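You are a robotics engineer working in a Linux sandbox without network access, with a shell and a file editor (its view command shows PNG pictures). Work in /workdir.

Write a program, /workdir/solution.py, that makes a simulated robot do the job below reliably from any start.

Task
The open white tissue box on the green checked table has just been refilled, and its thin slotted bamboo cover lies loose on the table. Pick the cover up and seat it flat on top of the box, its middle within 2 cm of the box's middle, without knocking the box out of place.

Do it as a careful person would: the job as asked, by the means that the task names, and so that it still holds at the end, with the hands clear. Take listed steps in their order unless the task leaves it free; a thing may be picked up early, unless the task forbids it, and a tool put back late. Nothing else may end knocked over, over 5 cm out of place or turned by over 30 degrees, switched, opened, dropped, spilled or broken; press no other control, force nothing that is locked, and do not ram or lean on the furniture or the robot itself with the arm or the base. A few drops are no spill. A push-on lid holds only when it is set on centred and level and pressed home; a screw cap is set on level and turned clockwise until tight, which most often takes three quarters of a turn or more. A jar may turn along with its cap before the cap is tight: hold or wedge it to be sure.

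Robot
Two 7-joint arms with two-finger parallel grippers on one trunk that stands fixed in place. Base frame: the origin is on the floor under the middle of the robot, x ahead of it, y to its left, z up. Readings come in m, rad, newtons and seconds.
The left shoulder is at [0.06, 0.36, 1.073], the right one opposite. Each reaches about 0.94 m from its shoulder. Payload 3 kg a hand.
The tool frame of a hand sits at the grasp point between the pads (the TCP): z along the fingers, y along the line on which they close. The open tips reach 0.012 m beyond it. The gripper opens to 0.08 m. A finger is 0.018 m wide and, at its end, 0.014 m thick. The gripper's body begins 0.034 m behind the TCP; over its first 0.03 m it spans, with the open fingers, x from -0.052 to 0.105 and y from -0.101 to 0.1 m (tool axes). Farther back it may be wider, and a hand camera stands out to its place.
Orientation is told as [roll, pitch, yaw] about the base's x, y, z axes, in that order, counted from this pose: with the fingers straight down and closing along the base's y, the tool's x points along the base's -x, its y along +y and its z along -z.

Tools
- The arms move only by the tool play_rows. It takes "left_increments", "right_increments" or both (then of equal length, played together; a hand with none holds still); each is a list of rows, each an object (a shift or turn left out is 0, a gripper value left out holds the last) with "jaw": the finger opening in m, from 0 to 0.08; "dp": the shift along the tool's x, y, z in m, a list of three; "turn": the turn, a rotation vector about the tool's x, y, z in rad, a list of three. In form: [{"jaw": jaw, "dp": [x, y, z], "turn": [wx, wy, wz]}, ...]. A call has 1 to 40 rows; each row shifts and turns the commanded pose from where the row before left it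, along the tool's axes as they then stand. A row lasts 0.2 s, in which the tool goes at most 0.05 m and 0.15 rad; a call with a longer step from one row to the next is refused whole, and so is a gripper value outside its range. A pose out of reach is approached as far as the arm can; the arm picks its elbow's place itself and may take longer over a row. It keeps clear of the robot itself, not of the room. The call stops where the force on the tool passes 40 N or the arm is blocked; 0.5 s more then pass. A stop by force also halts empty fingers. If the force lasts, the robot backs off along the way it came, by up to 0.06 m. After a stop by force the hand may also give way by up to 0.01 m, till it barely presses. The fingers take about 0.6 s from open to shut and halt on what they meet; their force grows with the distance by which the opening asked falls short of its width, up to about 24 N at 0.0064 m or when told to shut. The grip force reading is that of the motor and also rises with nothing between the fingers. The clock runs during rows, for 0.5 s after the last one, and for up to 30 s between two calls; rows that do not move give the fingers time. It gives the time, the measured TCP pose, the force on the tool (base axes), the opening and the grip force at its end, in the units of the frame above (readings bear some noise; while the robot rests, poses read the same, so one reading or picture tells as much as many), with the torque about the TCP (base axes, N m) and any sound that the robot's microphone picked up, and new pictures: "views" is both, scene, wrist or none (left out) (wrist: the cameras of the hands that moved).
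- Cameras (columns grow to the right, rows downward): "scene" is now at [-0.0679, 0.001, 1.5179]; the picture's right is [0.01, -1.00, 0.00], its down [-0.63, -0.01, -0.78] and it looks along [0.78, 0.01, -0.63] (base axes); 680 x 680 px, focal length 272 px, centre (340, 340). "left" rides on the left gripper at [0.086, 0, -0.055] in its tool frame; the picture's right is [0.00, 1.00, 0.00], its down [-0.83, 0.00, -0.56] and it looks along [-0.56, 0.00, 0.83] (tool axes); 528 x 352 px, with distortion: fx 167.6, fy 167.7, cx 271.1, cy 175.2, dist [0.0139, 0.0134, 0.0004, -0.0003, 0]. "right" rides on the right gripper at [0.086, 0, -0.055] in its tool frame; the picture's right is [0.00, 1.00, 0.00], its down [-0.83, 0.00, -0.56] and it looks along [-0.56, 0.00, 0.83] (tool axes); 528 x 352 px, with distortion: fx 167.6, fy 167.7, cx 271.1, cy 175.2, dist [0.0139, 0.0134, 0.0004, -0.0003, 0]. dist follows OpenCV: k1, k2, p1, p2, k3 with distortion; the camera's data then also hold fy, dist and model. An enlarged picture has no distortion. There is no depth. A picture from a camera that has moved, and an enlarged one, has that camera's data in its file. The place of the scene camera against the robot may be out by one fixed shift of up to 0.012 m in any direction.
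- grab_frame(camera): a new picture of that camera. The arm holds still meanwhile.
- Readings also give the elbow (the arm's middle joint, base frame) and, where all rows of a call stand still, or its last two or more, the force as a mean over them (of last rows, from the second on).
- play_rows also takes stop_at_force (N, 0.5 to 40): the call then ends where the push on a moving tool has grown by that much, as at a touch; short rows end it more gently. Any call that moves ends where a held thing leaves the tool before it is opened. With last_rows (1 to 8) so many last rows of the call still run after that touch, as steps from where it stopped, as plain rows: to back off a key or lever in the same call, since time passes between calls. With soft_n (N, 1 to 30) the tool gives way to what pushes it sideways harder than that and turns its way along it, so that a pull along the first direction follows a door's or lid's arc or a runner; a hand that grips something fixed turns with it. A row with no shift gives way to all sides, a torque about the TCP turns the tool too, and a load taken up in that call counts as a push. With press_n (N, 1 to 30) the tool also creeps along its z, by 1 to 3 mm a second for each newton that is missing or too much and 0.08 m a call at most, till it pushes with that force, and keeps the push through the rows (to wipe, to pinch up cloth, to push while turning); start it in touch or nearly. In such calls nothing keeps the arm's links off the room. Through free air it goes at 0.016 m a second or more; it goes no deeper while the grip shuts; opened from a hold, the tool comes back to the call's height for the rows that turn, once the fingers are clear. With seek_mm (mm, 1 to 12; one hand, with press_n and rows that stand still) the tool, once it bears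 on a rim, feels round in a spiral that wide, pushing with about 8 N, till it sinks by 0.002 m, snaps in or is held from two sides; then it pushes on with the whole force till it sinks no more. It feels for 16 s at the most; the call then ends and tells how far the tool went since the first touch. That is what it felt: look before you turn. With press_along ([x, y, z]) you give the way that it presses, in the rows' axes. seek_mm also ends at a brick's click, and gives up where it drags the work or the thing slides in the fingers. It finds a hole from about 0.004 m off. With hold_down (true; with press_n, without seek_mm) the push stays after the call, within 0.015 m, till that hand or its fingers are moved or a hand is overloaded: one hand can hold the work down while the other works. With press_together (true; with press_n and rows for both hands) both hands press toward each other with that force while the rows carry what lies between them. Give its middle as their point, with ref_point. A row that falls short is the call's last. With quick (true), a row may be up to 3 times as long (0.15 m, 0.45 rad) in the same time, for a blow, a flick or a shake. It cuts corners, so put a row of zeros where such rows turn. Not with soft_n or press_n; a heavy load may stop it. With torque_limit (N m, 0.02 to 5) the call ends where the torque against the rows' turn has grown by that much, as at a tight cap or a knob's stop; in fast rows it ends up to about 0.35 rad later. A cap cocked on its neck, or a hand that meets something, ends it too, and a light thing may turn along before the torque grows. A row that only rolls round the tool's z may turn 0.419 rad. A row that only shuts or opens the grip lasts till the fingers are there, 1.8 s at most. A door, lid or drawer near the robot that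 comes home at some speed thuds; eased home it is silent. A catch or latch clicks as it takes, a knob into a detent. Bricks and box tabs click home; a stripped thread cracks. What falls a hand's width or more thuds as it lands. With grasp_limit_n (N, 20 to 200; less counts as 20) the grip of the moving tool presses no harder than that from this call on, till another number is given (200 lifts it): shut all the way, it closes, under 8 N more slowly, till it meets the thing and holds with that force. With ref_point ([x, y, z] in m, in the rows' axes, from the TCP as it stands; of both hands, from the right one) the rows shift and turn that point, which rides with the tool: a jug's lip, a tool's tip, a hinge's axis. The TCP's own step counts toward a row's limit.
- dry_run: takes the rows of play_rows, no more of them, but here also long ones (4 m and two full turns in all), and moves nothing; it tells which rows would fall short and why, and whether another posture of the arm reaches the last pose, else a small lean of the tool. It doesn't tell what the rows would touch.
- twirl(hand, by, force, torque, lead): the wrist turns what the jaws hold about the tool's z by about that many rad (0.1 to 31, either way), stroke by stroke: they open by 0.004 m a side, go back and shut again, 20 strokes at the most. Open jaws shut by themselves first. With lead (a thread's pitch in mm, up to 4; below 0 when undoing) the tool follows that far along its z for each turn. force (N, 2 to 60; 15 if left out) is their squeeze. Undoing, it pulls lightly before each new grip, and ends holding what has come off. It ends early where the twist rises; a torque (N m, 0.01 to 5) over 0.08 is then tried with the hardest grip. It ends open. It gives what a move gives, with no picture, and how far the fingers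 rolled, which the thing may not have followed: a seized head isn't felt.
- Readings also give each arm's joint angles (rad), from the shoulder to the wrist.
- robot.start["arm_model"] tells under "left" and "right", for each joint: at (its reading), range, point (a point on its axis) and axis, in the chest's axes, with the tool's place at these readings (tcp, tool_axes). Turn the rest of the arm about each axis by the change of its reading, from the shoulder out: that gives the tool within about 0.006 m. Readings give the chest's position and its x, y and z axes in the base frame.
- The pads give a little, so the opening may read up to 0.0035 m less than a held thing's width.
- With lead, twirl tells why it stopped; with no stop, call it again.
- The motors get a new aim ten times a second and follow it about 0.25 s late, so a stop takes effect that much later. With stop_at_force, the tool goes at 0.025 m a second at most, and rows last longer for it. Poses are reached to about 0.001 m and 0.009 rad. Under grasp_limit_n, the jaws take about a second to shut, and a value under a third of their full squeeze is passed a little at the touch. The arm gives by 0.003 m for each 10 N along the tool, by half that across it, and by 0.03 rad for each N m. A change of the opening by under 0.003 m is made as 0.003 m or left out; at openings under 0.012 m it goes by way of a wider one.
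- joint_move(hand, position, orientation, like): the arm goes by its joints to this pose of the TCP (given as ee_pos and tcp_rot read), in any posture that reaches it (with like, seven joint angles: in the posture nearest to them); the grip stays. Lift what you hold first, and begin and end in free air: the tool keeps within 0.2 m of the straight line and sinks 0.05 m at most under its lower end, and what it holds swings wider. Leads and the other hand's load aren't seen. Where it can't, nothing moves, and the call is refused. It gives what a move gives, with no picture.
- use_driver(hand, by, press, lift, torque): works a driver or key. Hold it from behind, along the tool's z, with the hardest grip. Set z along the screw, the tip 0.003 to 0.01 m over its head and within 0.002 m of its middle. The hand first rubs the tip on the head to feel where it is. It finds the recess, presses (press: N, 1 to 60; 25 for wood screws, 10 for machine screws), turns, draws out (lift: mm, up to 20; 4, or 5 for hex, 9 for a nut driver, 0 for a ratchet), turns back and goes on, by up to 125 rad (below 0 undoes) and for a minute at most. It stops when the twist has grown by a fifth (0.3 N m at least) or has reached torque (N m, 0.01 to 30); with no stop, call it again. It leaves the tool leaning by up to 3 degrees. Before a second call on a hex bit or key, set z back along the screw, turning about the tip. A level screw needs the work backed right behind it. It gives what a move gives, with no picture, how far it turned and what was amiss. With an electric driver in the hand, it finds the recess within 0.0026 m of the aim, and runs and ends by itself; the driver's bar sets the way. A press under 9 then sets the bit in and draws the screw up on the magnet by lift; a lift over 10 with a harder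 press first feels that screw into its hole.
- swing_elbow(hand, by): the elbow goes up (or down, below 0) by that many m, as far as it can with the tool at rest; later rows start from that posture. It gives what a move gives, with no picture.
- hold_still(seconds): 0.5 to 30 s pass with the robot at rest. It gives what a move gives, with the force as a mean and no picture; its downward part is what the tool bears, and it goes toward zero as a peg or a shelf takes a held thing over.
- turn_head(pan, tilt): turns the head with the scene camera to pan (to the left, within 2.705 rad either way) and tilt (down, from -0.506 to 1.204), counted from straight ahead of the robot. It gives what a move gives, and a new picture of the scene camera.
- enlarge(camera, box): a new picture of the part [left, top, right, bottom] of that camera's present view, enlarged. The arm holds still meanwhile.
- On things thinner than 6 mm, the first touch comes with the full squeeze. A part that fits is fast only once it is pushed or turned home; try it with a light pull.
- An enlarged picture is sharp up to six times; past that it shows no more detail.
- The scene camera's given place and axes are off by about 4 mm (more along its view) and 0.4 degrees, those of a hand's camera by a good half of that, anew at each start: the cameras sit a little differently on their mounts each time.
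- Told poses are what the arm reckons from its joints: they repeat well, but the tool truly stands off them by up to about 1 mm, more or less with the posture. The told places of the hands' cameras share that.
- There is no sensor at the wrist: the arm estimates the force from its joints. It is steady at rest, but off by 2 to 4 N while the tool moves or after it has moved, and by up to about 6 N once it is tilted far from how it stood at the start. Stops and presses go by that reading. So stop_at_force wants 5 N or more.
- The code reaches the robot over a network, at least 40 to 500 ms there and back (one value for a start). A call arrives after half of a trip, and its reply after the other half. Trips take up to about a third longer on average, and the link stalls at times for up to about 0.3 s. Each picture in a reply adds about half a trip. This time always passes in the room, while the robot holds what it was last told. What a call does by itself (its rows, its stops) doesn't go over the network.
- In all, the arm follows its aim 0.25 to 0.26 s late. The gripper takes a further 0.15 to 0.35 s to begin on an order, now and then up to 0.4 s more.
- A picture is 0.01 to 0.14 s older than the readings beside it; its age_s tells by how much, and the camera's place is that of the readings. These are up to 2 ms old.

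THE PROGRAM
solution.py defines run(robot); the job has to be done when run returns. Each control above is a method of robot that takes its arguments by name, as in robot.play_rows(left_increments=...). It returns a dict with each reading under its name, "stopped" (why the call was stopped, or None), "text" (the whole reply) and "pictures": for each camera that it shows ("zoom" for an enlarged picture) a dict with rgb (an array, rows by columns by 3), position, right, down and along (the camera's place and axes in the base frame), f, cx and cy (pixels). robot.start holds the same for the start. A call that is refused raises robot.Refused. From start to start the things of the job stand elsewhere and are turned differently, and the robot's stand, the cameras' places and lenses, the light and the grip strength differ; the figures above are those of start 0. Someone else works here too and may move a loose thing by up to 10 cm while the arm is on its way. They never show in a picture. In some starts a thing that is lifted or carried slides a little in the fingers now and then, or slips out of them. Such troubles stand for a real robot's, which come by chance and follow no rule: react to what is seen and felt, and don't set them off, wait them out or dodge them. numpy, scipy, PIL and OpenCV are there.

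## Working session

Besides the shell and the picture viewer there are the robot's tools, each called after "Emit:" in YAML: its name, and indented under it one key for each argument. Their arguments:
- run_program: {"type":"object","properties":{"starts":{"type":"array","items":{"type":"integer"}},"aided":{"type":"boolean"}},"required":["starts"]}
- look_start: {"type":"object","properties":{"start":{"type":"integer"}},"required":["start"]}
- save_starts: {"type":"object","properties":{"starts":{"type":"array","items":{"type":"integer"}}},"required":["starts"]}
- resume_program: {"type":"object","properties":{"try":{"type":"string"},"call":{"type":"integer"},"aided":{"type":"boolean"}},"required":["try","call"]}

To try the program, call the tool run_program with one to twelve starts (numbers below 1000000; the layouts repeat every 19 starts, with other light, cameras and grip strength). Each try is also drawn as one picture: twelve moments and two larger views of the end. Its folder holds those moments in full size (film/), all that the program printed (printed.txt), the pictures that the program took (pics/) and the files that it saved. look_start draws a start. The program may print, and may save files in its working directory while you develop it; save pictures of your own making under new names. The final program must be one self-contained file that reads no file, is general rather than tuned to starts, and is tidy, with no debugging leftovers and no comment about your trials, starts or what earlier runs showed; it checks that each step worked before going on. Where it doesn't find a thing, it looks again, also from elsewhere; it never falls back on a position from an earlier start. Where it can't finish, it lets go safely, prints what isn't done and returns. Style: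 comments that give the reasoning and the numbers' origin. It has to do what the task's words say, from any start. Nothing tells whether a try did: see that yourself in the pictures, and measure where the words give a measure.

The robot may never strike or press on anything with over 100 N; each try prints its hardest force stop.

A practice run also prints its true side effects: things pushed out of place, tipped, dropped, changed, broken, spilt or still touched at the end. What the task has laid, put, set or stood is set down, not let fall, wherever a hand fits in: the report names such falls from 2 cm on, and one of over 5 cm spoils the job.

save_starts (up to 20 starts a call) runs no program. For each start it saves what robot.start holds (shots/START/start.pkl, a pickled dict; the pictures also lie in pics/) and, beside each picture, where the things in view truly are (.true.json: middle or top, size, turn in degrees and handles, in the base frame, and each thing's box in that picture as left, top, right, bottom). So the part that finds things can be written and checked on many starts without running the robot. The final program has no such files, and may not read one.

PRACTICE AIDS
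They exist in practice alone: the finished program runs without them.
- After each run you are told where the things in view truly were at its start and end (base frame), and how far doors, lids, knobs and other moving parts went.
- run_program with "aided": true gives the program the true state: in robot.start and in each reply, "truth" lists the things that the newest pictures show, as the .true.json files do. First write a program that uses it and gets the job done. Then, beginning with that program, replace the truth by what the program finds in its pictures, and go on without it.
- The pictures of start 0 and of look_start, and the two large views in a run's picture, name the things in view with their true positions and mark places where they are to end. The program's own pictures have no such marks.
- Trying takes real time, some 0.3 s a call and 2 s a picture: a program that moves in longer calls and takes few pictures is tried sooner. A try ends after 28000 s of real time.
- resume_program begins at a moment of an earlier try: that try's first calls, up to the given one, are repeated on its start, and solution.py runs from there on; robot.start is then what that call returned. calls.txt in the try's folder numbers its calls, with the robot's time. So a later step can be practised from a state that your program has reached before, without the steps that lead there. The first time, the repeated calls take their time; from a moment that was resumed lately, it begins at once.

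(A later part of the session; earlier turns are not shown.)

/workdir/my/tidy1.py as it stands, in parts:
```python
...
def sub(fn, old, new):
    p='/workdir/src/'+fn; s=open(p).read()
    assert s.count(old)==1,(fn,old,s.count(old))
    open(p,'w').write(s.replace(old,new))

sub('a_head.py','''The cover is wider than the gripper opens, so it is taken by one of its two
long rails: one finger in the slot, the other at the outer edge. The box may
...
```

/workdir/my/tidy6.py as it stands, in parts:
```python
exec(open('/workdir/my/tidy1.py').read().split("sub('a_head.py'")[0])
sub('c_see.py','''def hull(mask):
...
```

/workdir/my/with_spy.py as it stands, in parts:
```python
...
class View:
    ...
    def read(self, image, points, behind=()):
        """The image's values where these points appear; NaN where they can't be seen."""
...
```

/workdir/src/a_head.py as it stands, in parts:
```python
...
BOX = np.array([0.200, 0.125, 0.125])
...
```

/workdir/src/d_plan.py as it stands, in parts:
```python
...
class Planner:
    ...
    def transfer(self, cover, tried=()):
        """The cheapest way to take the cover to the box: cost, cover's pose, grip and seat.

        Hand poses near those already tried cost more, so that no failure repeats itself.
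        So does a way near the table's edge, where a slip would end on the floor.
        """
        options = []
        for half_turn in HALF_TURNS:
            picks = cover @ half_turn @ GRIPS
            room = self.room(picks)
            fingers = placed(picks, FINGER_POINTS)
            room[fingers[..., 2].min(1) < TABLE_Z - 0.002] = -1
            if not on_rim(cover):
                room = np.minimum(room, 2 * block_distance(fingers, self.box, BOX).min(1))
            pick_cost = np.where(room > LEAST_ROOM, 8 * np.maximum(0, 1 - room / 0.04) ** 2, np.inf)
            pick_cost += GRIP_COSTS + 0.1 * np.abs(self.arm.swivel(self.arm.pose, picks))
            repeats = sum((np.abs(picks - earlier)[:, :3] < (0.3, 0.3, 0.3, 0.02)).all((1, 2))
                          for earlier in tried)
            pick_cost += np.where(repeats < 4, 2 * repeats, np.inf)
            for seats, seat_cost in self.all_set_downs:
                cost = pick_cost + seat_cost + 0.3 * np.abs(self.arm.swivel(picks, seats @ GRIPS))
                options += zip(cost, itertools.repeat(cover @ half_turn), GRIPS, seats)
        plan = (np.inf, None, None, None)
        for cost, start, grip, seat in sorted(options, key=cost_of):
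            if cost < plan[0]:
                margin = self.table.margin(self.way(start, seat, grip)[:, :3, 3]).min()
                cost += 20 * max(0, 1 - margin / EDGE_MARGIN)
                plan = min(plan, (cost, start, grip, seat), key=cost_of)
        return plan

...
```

Emit:
run_program:
  starts: [21,2,40,59,78,18]
  aided: true

```text
start 21: the program ran to its end; ended at 205 s after 82 calls; force stops 0; side effects: none; picture: runs/035_start21/film.png
truly, at the start (base frame, m): bamboo tissue box cover middle [0.645, 0.256, 0.754], turned -45.0 degrees; tissue box middle [0.924, -0.079, 0.812], turned -49.0 degrees; leather handbag middle [0.518, 0.489, 0.837], turned 52.0 degrees
truly, at the end (base frame, m): bamboo tissue box cover middle [0.925, -0.079, 0.879], turned 130.0 degrees; tissue box middle [0.924, -0.079, 0.812], turned -49.0 degrees
truly, parts that move: wipe pack lid turns from 0 (shut) to 150 (open) degrees: -0 at the start, -0 to -0 on the way, -0 at the end
Setback: a move of the left arm ended early (stopped in row 15 (left hand): the held thing left the tool; the commanded pose is now the measured one).
Done: the cover lies flat on the box, 2 mm off its middle.

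start 2: the program ran to its end; ended at 304 s after 152 calls; force stops 0; side effects: none; picture: runs/035_start2/film.png
truly, at the start (base frame, m): bamboo tissue box cover middle [0.646, 0.255, 0.754], turned -45.0 degrees; tissue box middle [0.923, -0.079, 0.812], turned -49.0 degrees; leather handbag middle [0.518, 0.489, 0.837], turned 52.0 degrees
truly, at the end (base frame, m): bamboo tissue box cover middle [0.921, -0.079, 0.879], turned -50.0 degrees; tissue box middle [0.923, -0.079, 0.812], turned -49.0 degrees
truly, parts that move: wipe pack lid turns from 0 (shut) to 150 (open) degrees: -0 at the start, -0 to -0 on the way, -0 at the end; menu cover turns from 0 (shut) to 175 (open) degrees: -0 at the start, -0 to -0 on the way, -0 at the end
Setback: a move of the left arm ended early (stopped in row 4 (left hand): the held thing left the tool; the commanded pose is now the measured one).
Setback: a move of the right arm ended early (stopped in row 6 (right hand): the held thing left the tool; the commanded pose is now the measured one).
Setback: a move of the left arm ended early (stopped in row 4 (left hand): the held thing left the tool; the commanded pose is now the measured one).
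Setback: a move of the left arm ended early (stopped in row 8 (left hand): the held thing left the tool; the commanded pose is now the measured one).
Setback: a move of the left arm ended early (stopped in row 5 (left hand): the held thing left the tool; the commanded pose is now the measured one).
Done: the cover lies flat on the box, 3 mm off its middle.

start 40: the program ran to its end; ended at 136 s after 62 calls; force stops 0; side effects: none; picture: runs/035_start40/film.png
truly, at the start (base frame, m): bamboo tissue box cover middle [0.645, 0.256, 0.754], turned -45.0 degrees; tissue box middle [0.924, -0.079, 0.812], turned -49.0 degrees; leather handbag middle [0.518, 0.489, 0.837], turned 52.0 degrees
truly, at the end (base frame, m): bamboo tissue box cover middle [0.925, -0.078, 0.879], turned -50.0 degrees; tissue box middle [0.924, -0.079, 0.812], turned -49.0 degrees
truly, parts that move: wipe pack lid turns from 0 (shut) to 150 (open) degrees: -0 at the start, -0 to -0 on the way, -0 at the end
Done: the cover lies flat on the box, 2 mm off its middle.

start 59: the program ran to its end; ended at 137 s after 64 calls; force stops 0; side effects: none; picture: runs/035_start59/film.png
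truly, at the start (base frame, m): bamboo tissue box cover middle [0.645, 0.256, 0.754], turned -45.0 degrees; tissue box middle [0.924, -0.079, 0.812], turned -49.0 degrees; leather handbag middle [0.518, 0.489, 0.837], turned 52.0 degrees
truly, at the end (base frame, m): bamboo tissue box cover middle [0.922, -0.074, 0.879], turned -50.0 degrees; tissue box middle [0.924, -0.079, 0.812], turned -49.0 degrees
truly, parts that move: wipe pack lid turns from 0 (shut) to 150 (open) degrees: -0 at the start, -0 to -0 on the way, -0 at the end
Done: the cover lies flat on the box, 6 mm off its middle.

start 78: the program ran to its end; ended at 117 s after 58 calls; force stops 0; side effects: none; picture: runs/035_start78/film.png
truly, at the start (base frame, m): bamboo tissue box cover middle [0.646, 0.255, 0.754], turned -45.0 degrees; tissue box middle [0.923, -0.079, 0.812], turned -49.0 degrees; leather handbag middle [0.518, 0.489, 0.837], turned 52.0 degrees
truly, at the end (base frame, m): bamboo tissue box cover middle [0.92, -0.08, 0.879], turned -50.0 degrees; tissue box middle [0.923, -0.079, 0.812], turned -49.0 degrees
truly, parts that move: wipe pack lid turns from 0 (shut) to 150 (open) degrees: -0 at the start, -0 to -0 on the way, -0 at the end; menu cover turns from 0 (shut) to 175 (open) degrees: -0 at the start, -0 to -0 on the way, -0 at the end
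Setback: the cover is no longer where it was.
Done: the cover lies flat on the box, 4 mm off its middle.

start 18: the program ran to its end; ended at 84 s after 48 calls; force stops 0; side effects: none; picture: runs/035_start18/film.png
truly, at the start (base frame, m): bamboo tissue box cover middle [0.714, 0.19, 0.754], turned -45.0 degrees; tissue box middle [0.868, -0.051, 0.812], turned -45.0 degrees; leather handbag middle [0.554, 0.454, 0.837], turned 52.0 degrees
truly, at the end (base frame, m): bamboo tissue box cover middle [0.861, -0.049, 0.879], turned -46.0 degrees; tissue box middle [0.868, -0.051, 0.812], turned -45.0 degrees; leather handbag middle [0.554, 0.454, 0.837], turned 52.0 degrees
truly, parts that move: wipe pack lid turns from 0 (shut) to 150 (open) degrees: -0 at the start, -0 to -0 on the way, -0 at the end
Setback: the cover is no longer where it was.
Done: the cover lies flat on the box, 5 mm off its middle.
```

```bash
cd /workdir; for s in 21 2 59; do echo == $s; cut -c1-150 runs/035_start$s/log.txt | grep -v "transfer .* none" | grep "transfer\|drag\|survey scene\|>>>\|check_grip\|stroke\|with_cover"; done; sed -n 1,22p src/d_plan.py
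```

```text
== 21
  v01 call 3 t=5.0 survey scene [('cover', [0.645, 0.256, 0.754], -45.0, 0), ('e box', [0.924, -0.079, 0.812], -49.0, 0)]
     transfer left cost 17.3 tip [ 0.075 -0.002] lean -30 off [ 0.07 -0.  ]
     with_cover_at 0.920
  v07 call 20 t=44.8 check_grip left [('cover', [0.646, 0.256, 0.924], -45.0, 0), ('e box', [0.924, -0.079, 0.812], -49.0, 0)]
>>> Setback: a move of the left arm ended early (stopped in row 15 (left hand): the held thing left the tool; the commanded pose is now the measured o
  v08 call 25 t=56.5 survey scene [('cover', [0.744, 0.219, 0.754], -118.0, 0), ('e box', [0.924, -0.079, 0.812], -49.0, 0)]
     transfer left cost 16.8 tip [ 0.075 -0.002] lean -30 off [ 0.07 -0.  ]
     transfer left cost 16.8 tip [ 0.075 -0.002] lean -30 off [ 0.07 -0.  ]
     transfer left cost 16.8 tip [ 0.075 -0.002] lean -30 off [ 0.07 -0.  ]
     transfer left cost 16.8 tip [ 0.075 -0.002] lean -30 off [ 0.07 -0.  ]
     transfer left cost 16.8 tip [ 0.075 -0.002] lean -30 off [ 0.07 -0.  ]
     transfer left cost 16.8 tip [ 0.075 -0.002] lean -30 off [ 0.07 -0.  ]
     transfer left cost 16.8 tip [ 0.075 -0.002] lean -30 off [ 0.07 -0.  ]
     drag left cost 30.8 [0.6588 0.1689 0.7714] yaw -27.6 tilt 10.0 -> [0.5788 0.1689 0.7714] yaw -27.6 tilt 10.0
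     transfer right cost 19.7 tip [-0.075  0.001] lean 20 off [-0.     0.025]
     drag right cost 37.3 [0.6715 0.1643 0.7714] yaw -12.6 tilt 10.0 -> [0.6022 0.1243 0.7714] yaw -12.6 tilt 10.0
  v12 call 38 t=96.6 survey scene [('cover', [0.666, 0.219, 0.754], -118.0, 0), ('e box', [0.924, -0.079, 0.812], -49.0, 0)]
     transfer left cost 16.8 tip [ 0.075 -0.002] lean -30 off [ 0.07 -0.  ]
     with_cover_at 0.920
  v18 call 55 t=133.7 check_grip left [('cover', [0.666, 0.219, 0.924], -118.0, 0), ('e box', [0.924, -0.079, 0.812], -49.0, 0)]
  v19 call 57 t=139.9 check_grip left [('cover', [0.879, -0.022, 0.911], 130.0, 0), ('e box', [0.924, -0.079, 0.812], -49.0, 0)]
  v21 call 65 t=157.2 survey scene [('cover', [0.878, -0.024, 0.879], 130.0, 0), ('e box', [0.924, -0.079, 0.812], -49.0, 0)]
     stroke left [0.8528 0.0077 0.8844] yaw -49.7 tilt 30.0
  v24 call 78 t=194.9 survey scene [('cover', [0.925, -0.079, 0.879], 130.0, 0), ('e box', [0.924, -0.079, 0.812], -49.0, 0)]
>>> Done: the cover lies flat on the box, 2 mm off its middle.
== 2
  v01 call 3 t=4.5 survey scene [('cover', [0.646, 0.255, 0.754], -45.0, 0), ('e box', [0.923, -0.079, 0.812], -49.0, 0)]
     transfer left cost 15.0 tip [-0.03  -0.038] lean 20 off [0.07 0.  ]
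     with_cover_at 0.920
  v07 call 20 t=35.5 check_grip left [('cover', [0.643, 0.253, 0.925], -44.0, 0), ('e box', [0.923, -0.079, 0.812], -49.0, 0)]
>>> Setback: a move of the left arm ended early (stopped in row 4 (left hand): the held thing left the tool; the commanded pose is now the measured on
  v08 call 25 t=43.0 survey scene [('cover', [0.674, 0.217, 0.754], -46.0, 0), ('e box', [0.923, -0.079, 0.812], -49.0, 0)]
     transfer left cost 13.4 tip [-0.03  -0.038] lean 20 off [0.07 0.  ]
     transfer right cost 13.0 tip [-0.075  0.001] lean 20 off [-0.    0.02]
     with_cover_at 0.920
>>> Setback: a move of the right arm ended early (stopped in row 6 (right hand): the held thing left the tool; the commanded pose is now the measured 
  v14 call 46 t=85.7 survey scene [('cover', [0.673, 0.218, 0.754], -46.0, 0), ('e box', [0.923, -0.079, 0.812], -49.0, 0)]
     transfer left cost 16.4 tip [ 0.075 -0.002] lean -30 off [ 0.07 -0.  ]
     transfer right cost 17.1 tip [-0.075  0.001] lean 20 off [0.    0.025]
     with_cover_at 0.920
>>> Setback: a move of the left arm ended early (stopped in row 4 (left hand): the held thing left the tool; the commanded pose is now the measured on
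  v20 call 68 t=132.6 survey scene [('cover', [0.67, 0.227, 0.754], -43.0, 0), ('e box', [0.923, -0.079, 0.812], -49.0, 0)]
     transfer left cost 13.0 tip [0.03  0.038] lean -30 off [0.045 0.   ]
     transfer right cost 16.1 tip [-0.075  0.001] lean 20 off [0.   0.02]
     with_cover_at 0.920
>>> Setback: a move of the left arm ended early (stopped in row 8 (left hand): the held thing left the tool; the commanded pose is now the measured on
  v26 call 89 t=170.6 survey scene [('cover', [0.67, 0.225, 0.754], -44.0, 0), ('e box', [0.923, -0.079, 0.812], -49.0, 0)]
     transfer left cost 14.8 tip [-0.03  -0.038] lean 20 off [ 0.07 -0.  ]
     transfer right cost 15.7 tip [-0.075  0.001] lean 20 off [0.   0.02]
>>> Setback: a move of the left arm ended early (stopped in row 5 (left hand): the held thing left the tool; the commanded pose is now the measured on
  v32 call 109 t=215.4 survey scene [('cover', [0.672, 0.227, 0.754], -44.0, 0), ('e box', [0.923, -0.079, 0.812], -49.0, 0)]
     transfer left cost 14.7 tip [-0.03  -0.038] lean 20 off [0.07 0.  ]
     transfer right cost 16.1 tip [-0.075  0.001] lean 20 off [-0.    0.02]
     with_cover_at 0.920
  v38 call 126 t=246.0 check_grip left [('cover', [0.67, 0.225, 0.924], -44.0, 0), ('e box', [0.923, -0.079, 0.812], -49.0, 0)]
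  v39 call 128 t=250.3 check_grip left [('cover', [0.878, -0.031, 0.91], -49.0, 0), ('e box', [0.923, -0.079, 0.812], -49.0, 0)]
  v41 call 136 t=263.8 survey scene [('cover', [0.879, -0.03, 0.879], -49.0, 0), ('e box', [0.923, -0.079, 0.812], -49.0, 0)]
     stroke left [0.8461 0.0061 0.8856] yaw -49.8 tilt 25.0
  v44 call 148 t=295.4 survey scene [('cover', [0.921, -0.079, 0.879], -50.0, 0), ('e box', [0.923, -0.079, 0.812], -49.0, 0)]
>>> Done: the cover lies flat on the box, 3 mm off its middle.
== 59
  v01 call 3 t=5.0 survey scene [('cover', [0.645, 0.256, 0.754], -45.0, 0), ('e box', [0.924, -0.079, 0.812], -49.0, 0)]
     drag left cost 44.1 [0.6781 0.2926 0.7714] yaw -89.9 tilt 10.0 -> [0.7181 0.3619 0.7714] yaw -89.9 tilt 10.0
     transfer right cost 18.4 tip [-0.075  0.001] lean 20 off [-0.     0.025]
     drag right cost 36.1 [0.6779 0.1568 0.7714] yaw -14.9 tilt 10.0 -> [0.7179 0.0875 0.7714] yaw -14.9 tilt 10.0
  v05 call 17 t=44.5 survey scene [('cover', [0.687, 0.188, 0.754], -45.0, 0), ('e box', [0.924, -0.079, 0.812], -49.0, 0)]
     transfer left cost 13.4 tip [-0.03  -0.038] lean 20 off [0.07 0.  ]
     transfer right cost 15.6 tip [-0.075  0.001] lean 20 off [-0.    0.02]
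     with_cover_at 0.920
  v11 call 36 t=79.9 check_grip left [('cover', [0.685, 0.187, 0.923], -44.0, 0), ('e box', [0.924, -0.079, 0.812], -49.0, 0)]
  v12 call 38 t=83.7 check_grip left [('cover', [0.877, -0.021, 0.906], -50.0, 4), ('e box', [0.924, -0.079, 0.812], -49.0, 0)]
  v14 call 47 t=97.9 survey scene [('cover', [0.887, -0.032, 0.879], -50.0, 0), ('e box', [0.924, -0.079, 0.812], -49.0, 0)]
     stroke left [0.8483 0.0105 0.8856] yaw -49.7 tilt 25.0
  v17 call 60 t=128.9 survey scene [('cover', [0.922, -0.074, 0.879], -50.0, 0), ('e box', [0.924, -0.079, 0.812], -49.0, 0)]
>>> Done: the cover lies flat on the box, 6 mm off its middle.
# ------------------------------------------------------------------ planning

HALF_TURNS = (pose(), pose(yaw=np.pi))      # the cover and the box look the same both ways round
LOW_CARRY_Z = RIM_Z + 0.045     # even a sagging cover clears the rim
HIGH_CARRY_Z = TABLE_Z + Table.HEIGHT + 0.015
HOVER = 0.03            # the cover is brought this high over the rim before it is lowered
DRAG = 0.08             # most of the 0.1 m by which the cover may have been moved
LEAST_ROOM = 0.008      # between the arm and anything else
EDGE_MARGIN = 0.06      # with its middle half its width inside the edge, a cover that falls stays up
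LEAST_INSIDE = 0.012    # from the cover's middle to where it would tip off the rim: thrice the error
LEAST_SPARE = 0.010     # of the arm's length: a fully stretched arm is not exact
# Places along the box's two axes, nearest to its middle first, and how far inside the rim they lie.
SHORTFALLS = np.array(sorted((count * 0.005 * axis for count in range(-20, 21) for axis in np.eye(3)[:2]),
                             key=np.linalg.norm))
INSIDE_RIM = (BOX / 2 - np.abs(SHORTFALLS))[:, :2].min(1)


def cost_of(plan):
    return plan[0]


def on_rim(cover):
```

```bash
cd /workdir; python - <<'EOF'
exec(open('/workdir/my/tidy1.py').read().split("sub('a_head.py'")[0])
sub('d_plan.py','''SHORTFALLS = np.array(sorted((count * 0.005 * axis for count in range(-20, 21) for axis in np.eye(3)[:2]),
                             key=np.linalg.norm))
''','''SHORTFALLS = np.array([sign * way * axis for way in np.arange(0, BOX[0] / 2, 0.005)
                       for axis in np.eye(3)[:2] for sign in (-1, 1)])
''')
EOF
./build.sh src/z_spy.py; cat src/z_branch.py
```

```text
# development only: one made-up setback while the cover is held, then a wrong belief about the box's place
_check=Job.check_box; _place=Job.place; _n=[0]
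def _check_once(self):
    Job.check_box=_check; _n[0]=1
    raise Setback('made up, with the cover held')
def _place_wrong(self,seat):
    if _n[0]==1:
        _n[0]=2
        rng=np.random.default_rng(int(self.robot.start['pictures']['scene']['rgb'][:50].astype(int).sum()))
        a=self.arm.bearing(self.box[:3,3])+np.pi+rng.uniform(-1,1); d=rng.uniform(0.04,0.1)*np.array([np.cos(a),np.sin(a),0])
        turn=pose(yaw=rng.uniform(-.3,.3)); log('BELIEF off by',d)
        seat=shifted(seat@turn,d); self.box=shifted(self.box@turn,d); self.box_in_scene=shifted(self.box_in_scene@turn,d)
    return _place(self,seat)
Job.check_box=_check_once; Job.place=_place_wrong
```

Emit:
resume_program:
  try: "026_start30"
  call: 24
  aided: true

```text
start 30: the program ran to its end; ended at 127 s after 44 calls; force stops 0; side effects: none; picture: runs/036_start30/film.png
truly, at the start (base frame, m): bamboo tissue box cover middle [0.894, 0.201, 0.754], turned -45.0 degrees; tissue box middle [0.839, -0.01, 0.812], turned -45.0 degrees; leather handbag middle [0.518, 0.489, 0.837], turned 52.0 degrees
truly, at the end (base frame, m): bamboo tissue box cover middle [0.837, -0.012, 0.879], turned -45.0 degrees; tissue box middle [0.837, -0.011, 0.812], turned -45.0 degrees
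truly, parts that move: wipe pack lid turns from 0 (shut) to 150 (open) degrees: -0 at the start, -0 to -0 on the way, -0 at the end; menu cover turns from 0 (shut) to 175 (open) degrees: -0 at the start, -0 to -0 on the way, -0 at the end
Done: the cover lies flat on the box, 1 mm off its middle.
```

Emit:
resume_program:
  try: "023_start4"
  call: 89
  aided: true

```text
start 4: the program ran to its end; ended at 256 s after 52 calls; force stops 0; side effects: none; picture: runs/037_start4/film.png
truly, at the start (base frame, m): bamboo tissue box cover middle [0.838, 0.226, 0.754], turned -45.0 degrees; tissue box middle [0.724, 0.122, 0.812], turned -36.0 degrees; leather handbag middle [0.518, 0.489, 0.837], turned 52.0 degrees; menu cover middle [0.766, 0.659, 0.774], turned to -0.0 degrees (shut 0.0, open 175.0); menu book middle [0.762, 0.657, 0.762], turned -60.0 degrees
truly, at the end (base frame, m): bamboo tissue box cover middle [0.724, 0.119, 0.879], turned -37.0 degrees; tissue box middle [0.723, 0.121, 0.812], turned -37.0 degrees
truly, parts that move: menu cover turns from 0 (shut) to 175 (open) degrees: -0 at the start, -0 to -0 on the way, -0 at the end; wipe pack lid turns from 0 (shut) to 150 (open) degrees: -0 at the start, -0 to -0 on the way, -0 at the end
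Setback: the cover lies where no hand can take it.
Done: the cover lies flat on the box, 2 mm off its middle.
```

Emit:
resume_program:
  try: "023_start11"
  call: 105
  aided: true

```text
start 11: the program ran to its end; ended at 393 s after 95 calls; force stops 0; side effects: none; picture: runs/038_start11/film.png
truly, at the start (base frame, m): bamboo tissue box cover middle [0.894, 0.201, 0.754], turned -45.0 degrees; tissue box middle [0.839, -0.01, 0.812], turned -45.0 degrees; leather handbag middle [0.518, 0.489, 0.837], turned 52.0 degrees
truly, at the end (base frame, m): bamboo tissue box cover middle [0.839, -0.011, 0.879], turned -45.0 degrees; tissue box middle [0.838, -0.01, 0.812], turned -45.0 degrees
truly, parts that move: wipe pack lid turns from 0 (shut) to 150 (open) degrees: -0 at the start, -0 to -0 on the way, -0 at the end; menu cover turns from 0 (shut) to 175 (open) degrees: -0 at the start, -0 to -0 on the way, -0 at the end
Setback: a move of the left arm ended early (stopped in row 4 (left hand): the held thing left the tool; the commanded pose is now the measured one).
Setback: a move of the left arm ended early (stopped in row 5 (left hand): the held thing left the tool; the commanded pose is now the measured one).
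Setback: the cover is no longer where it was.
Done: the cover lies flat on the box, 2 mm off its middle.
```

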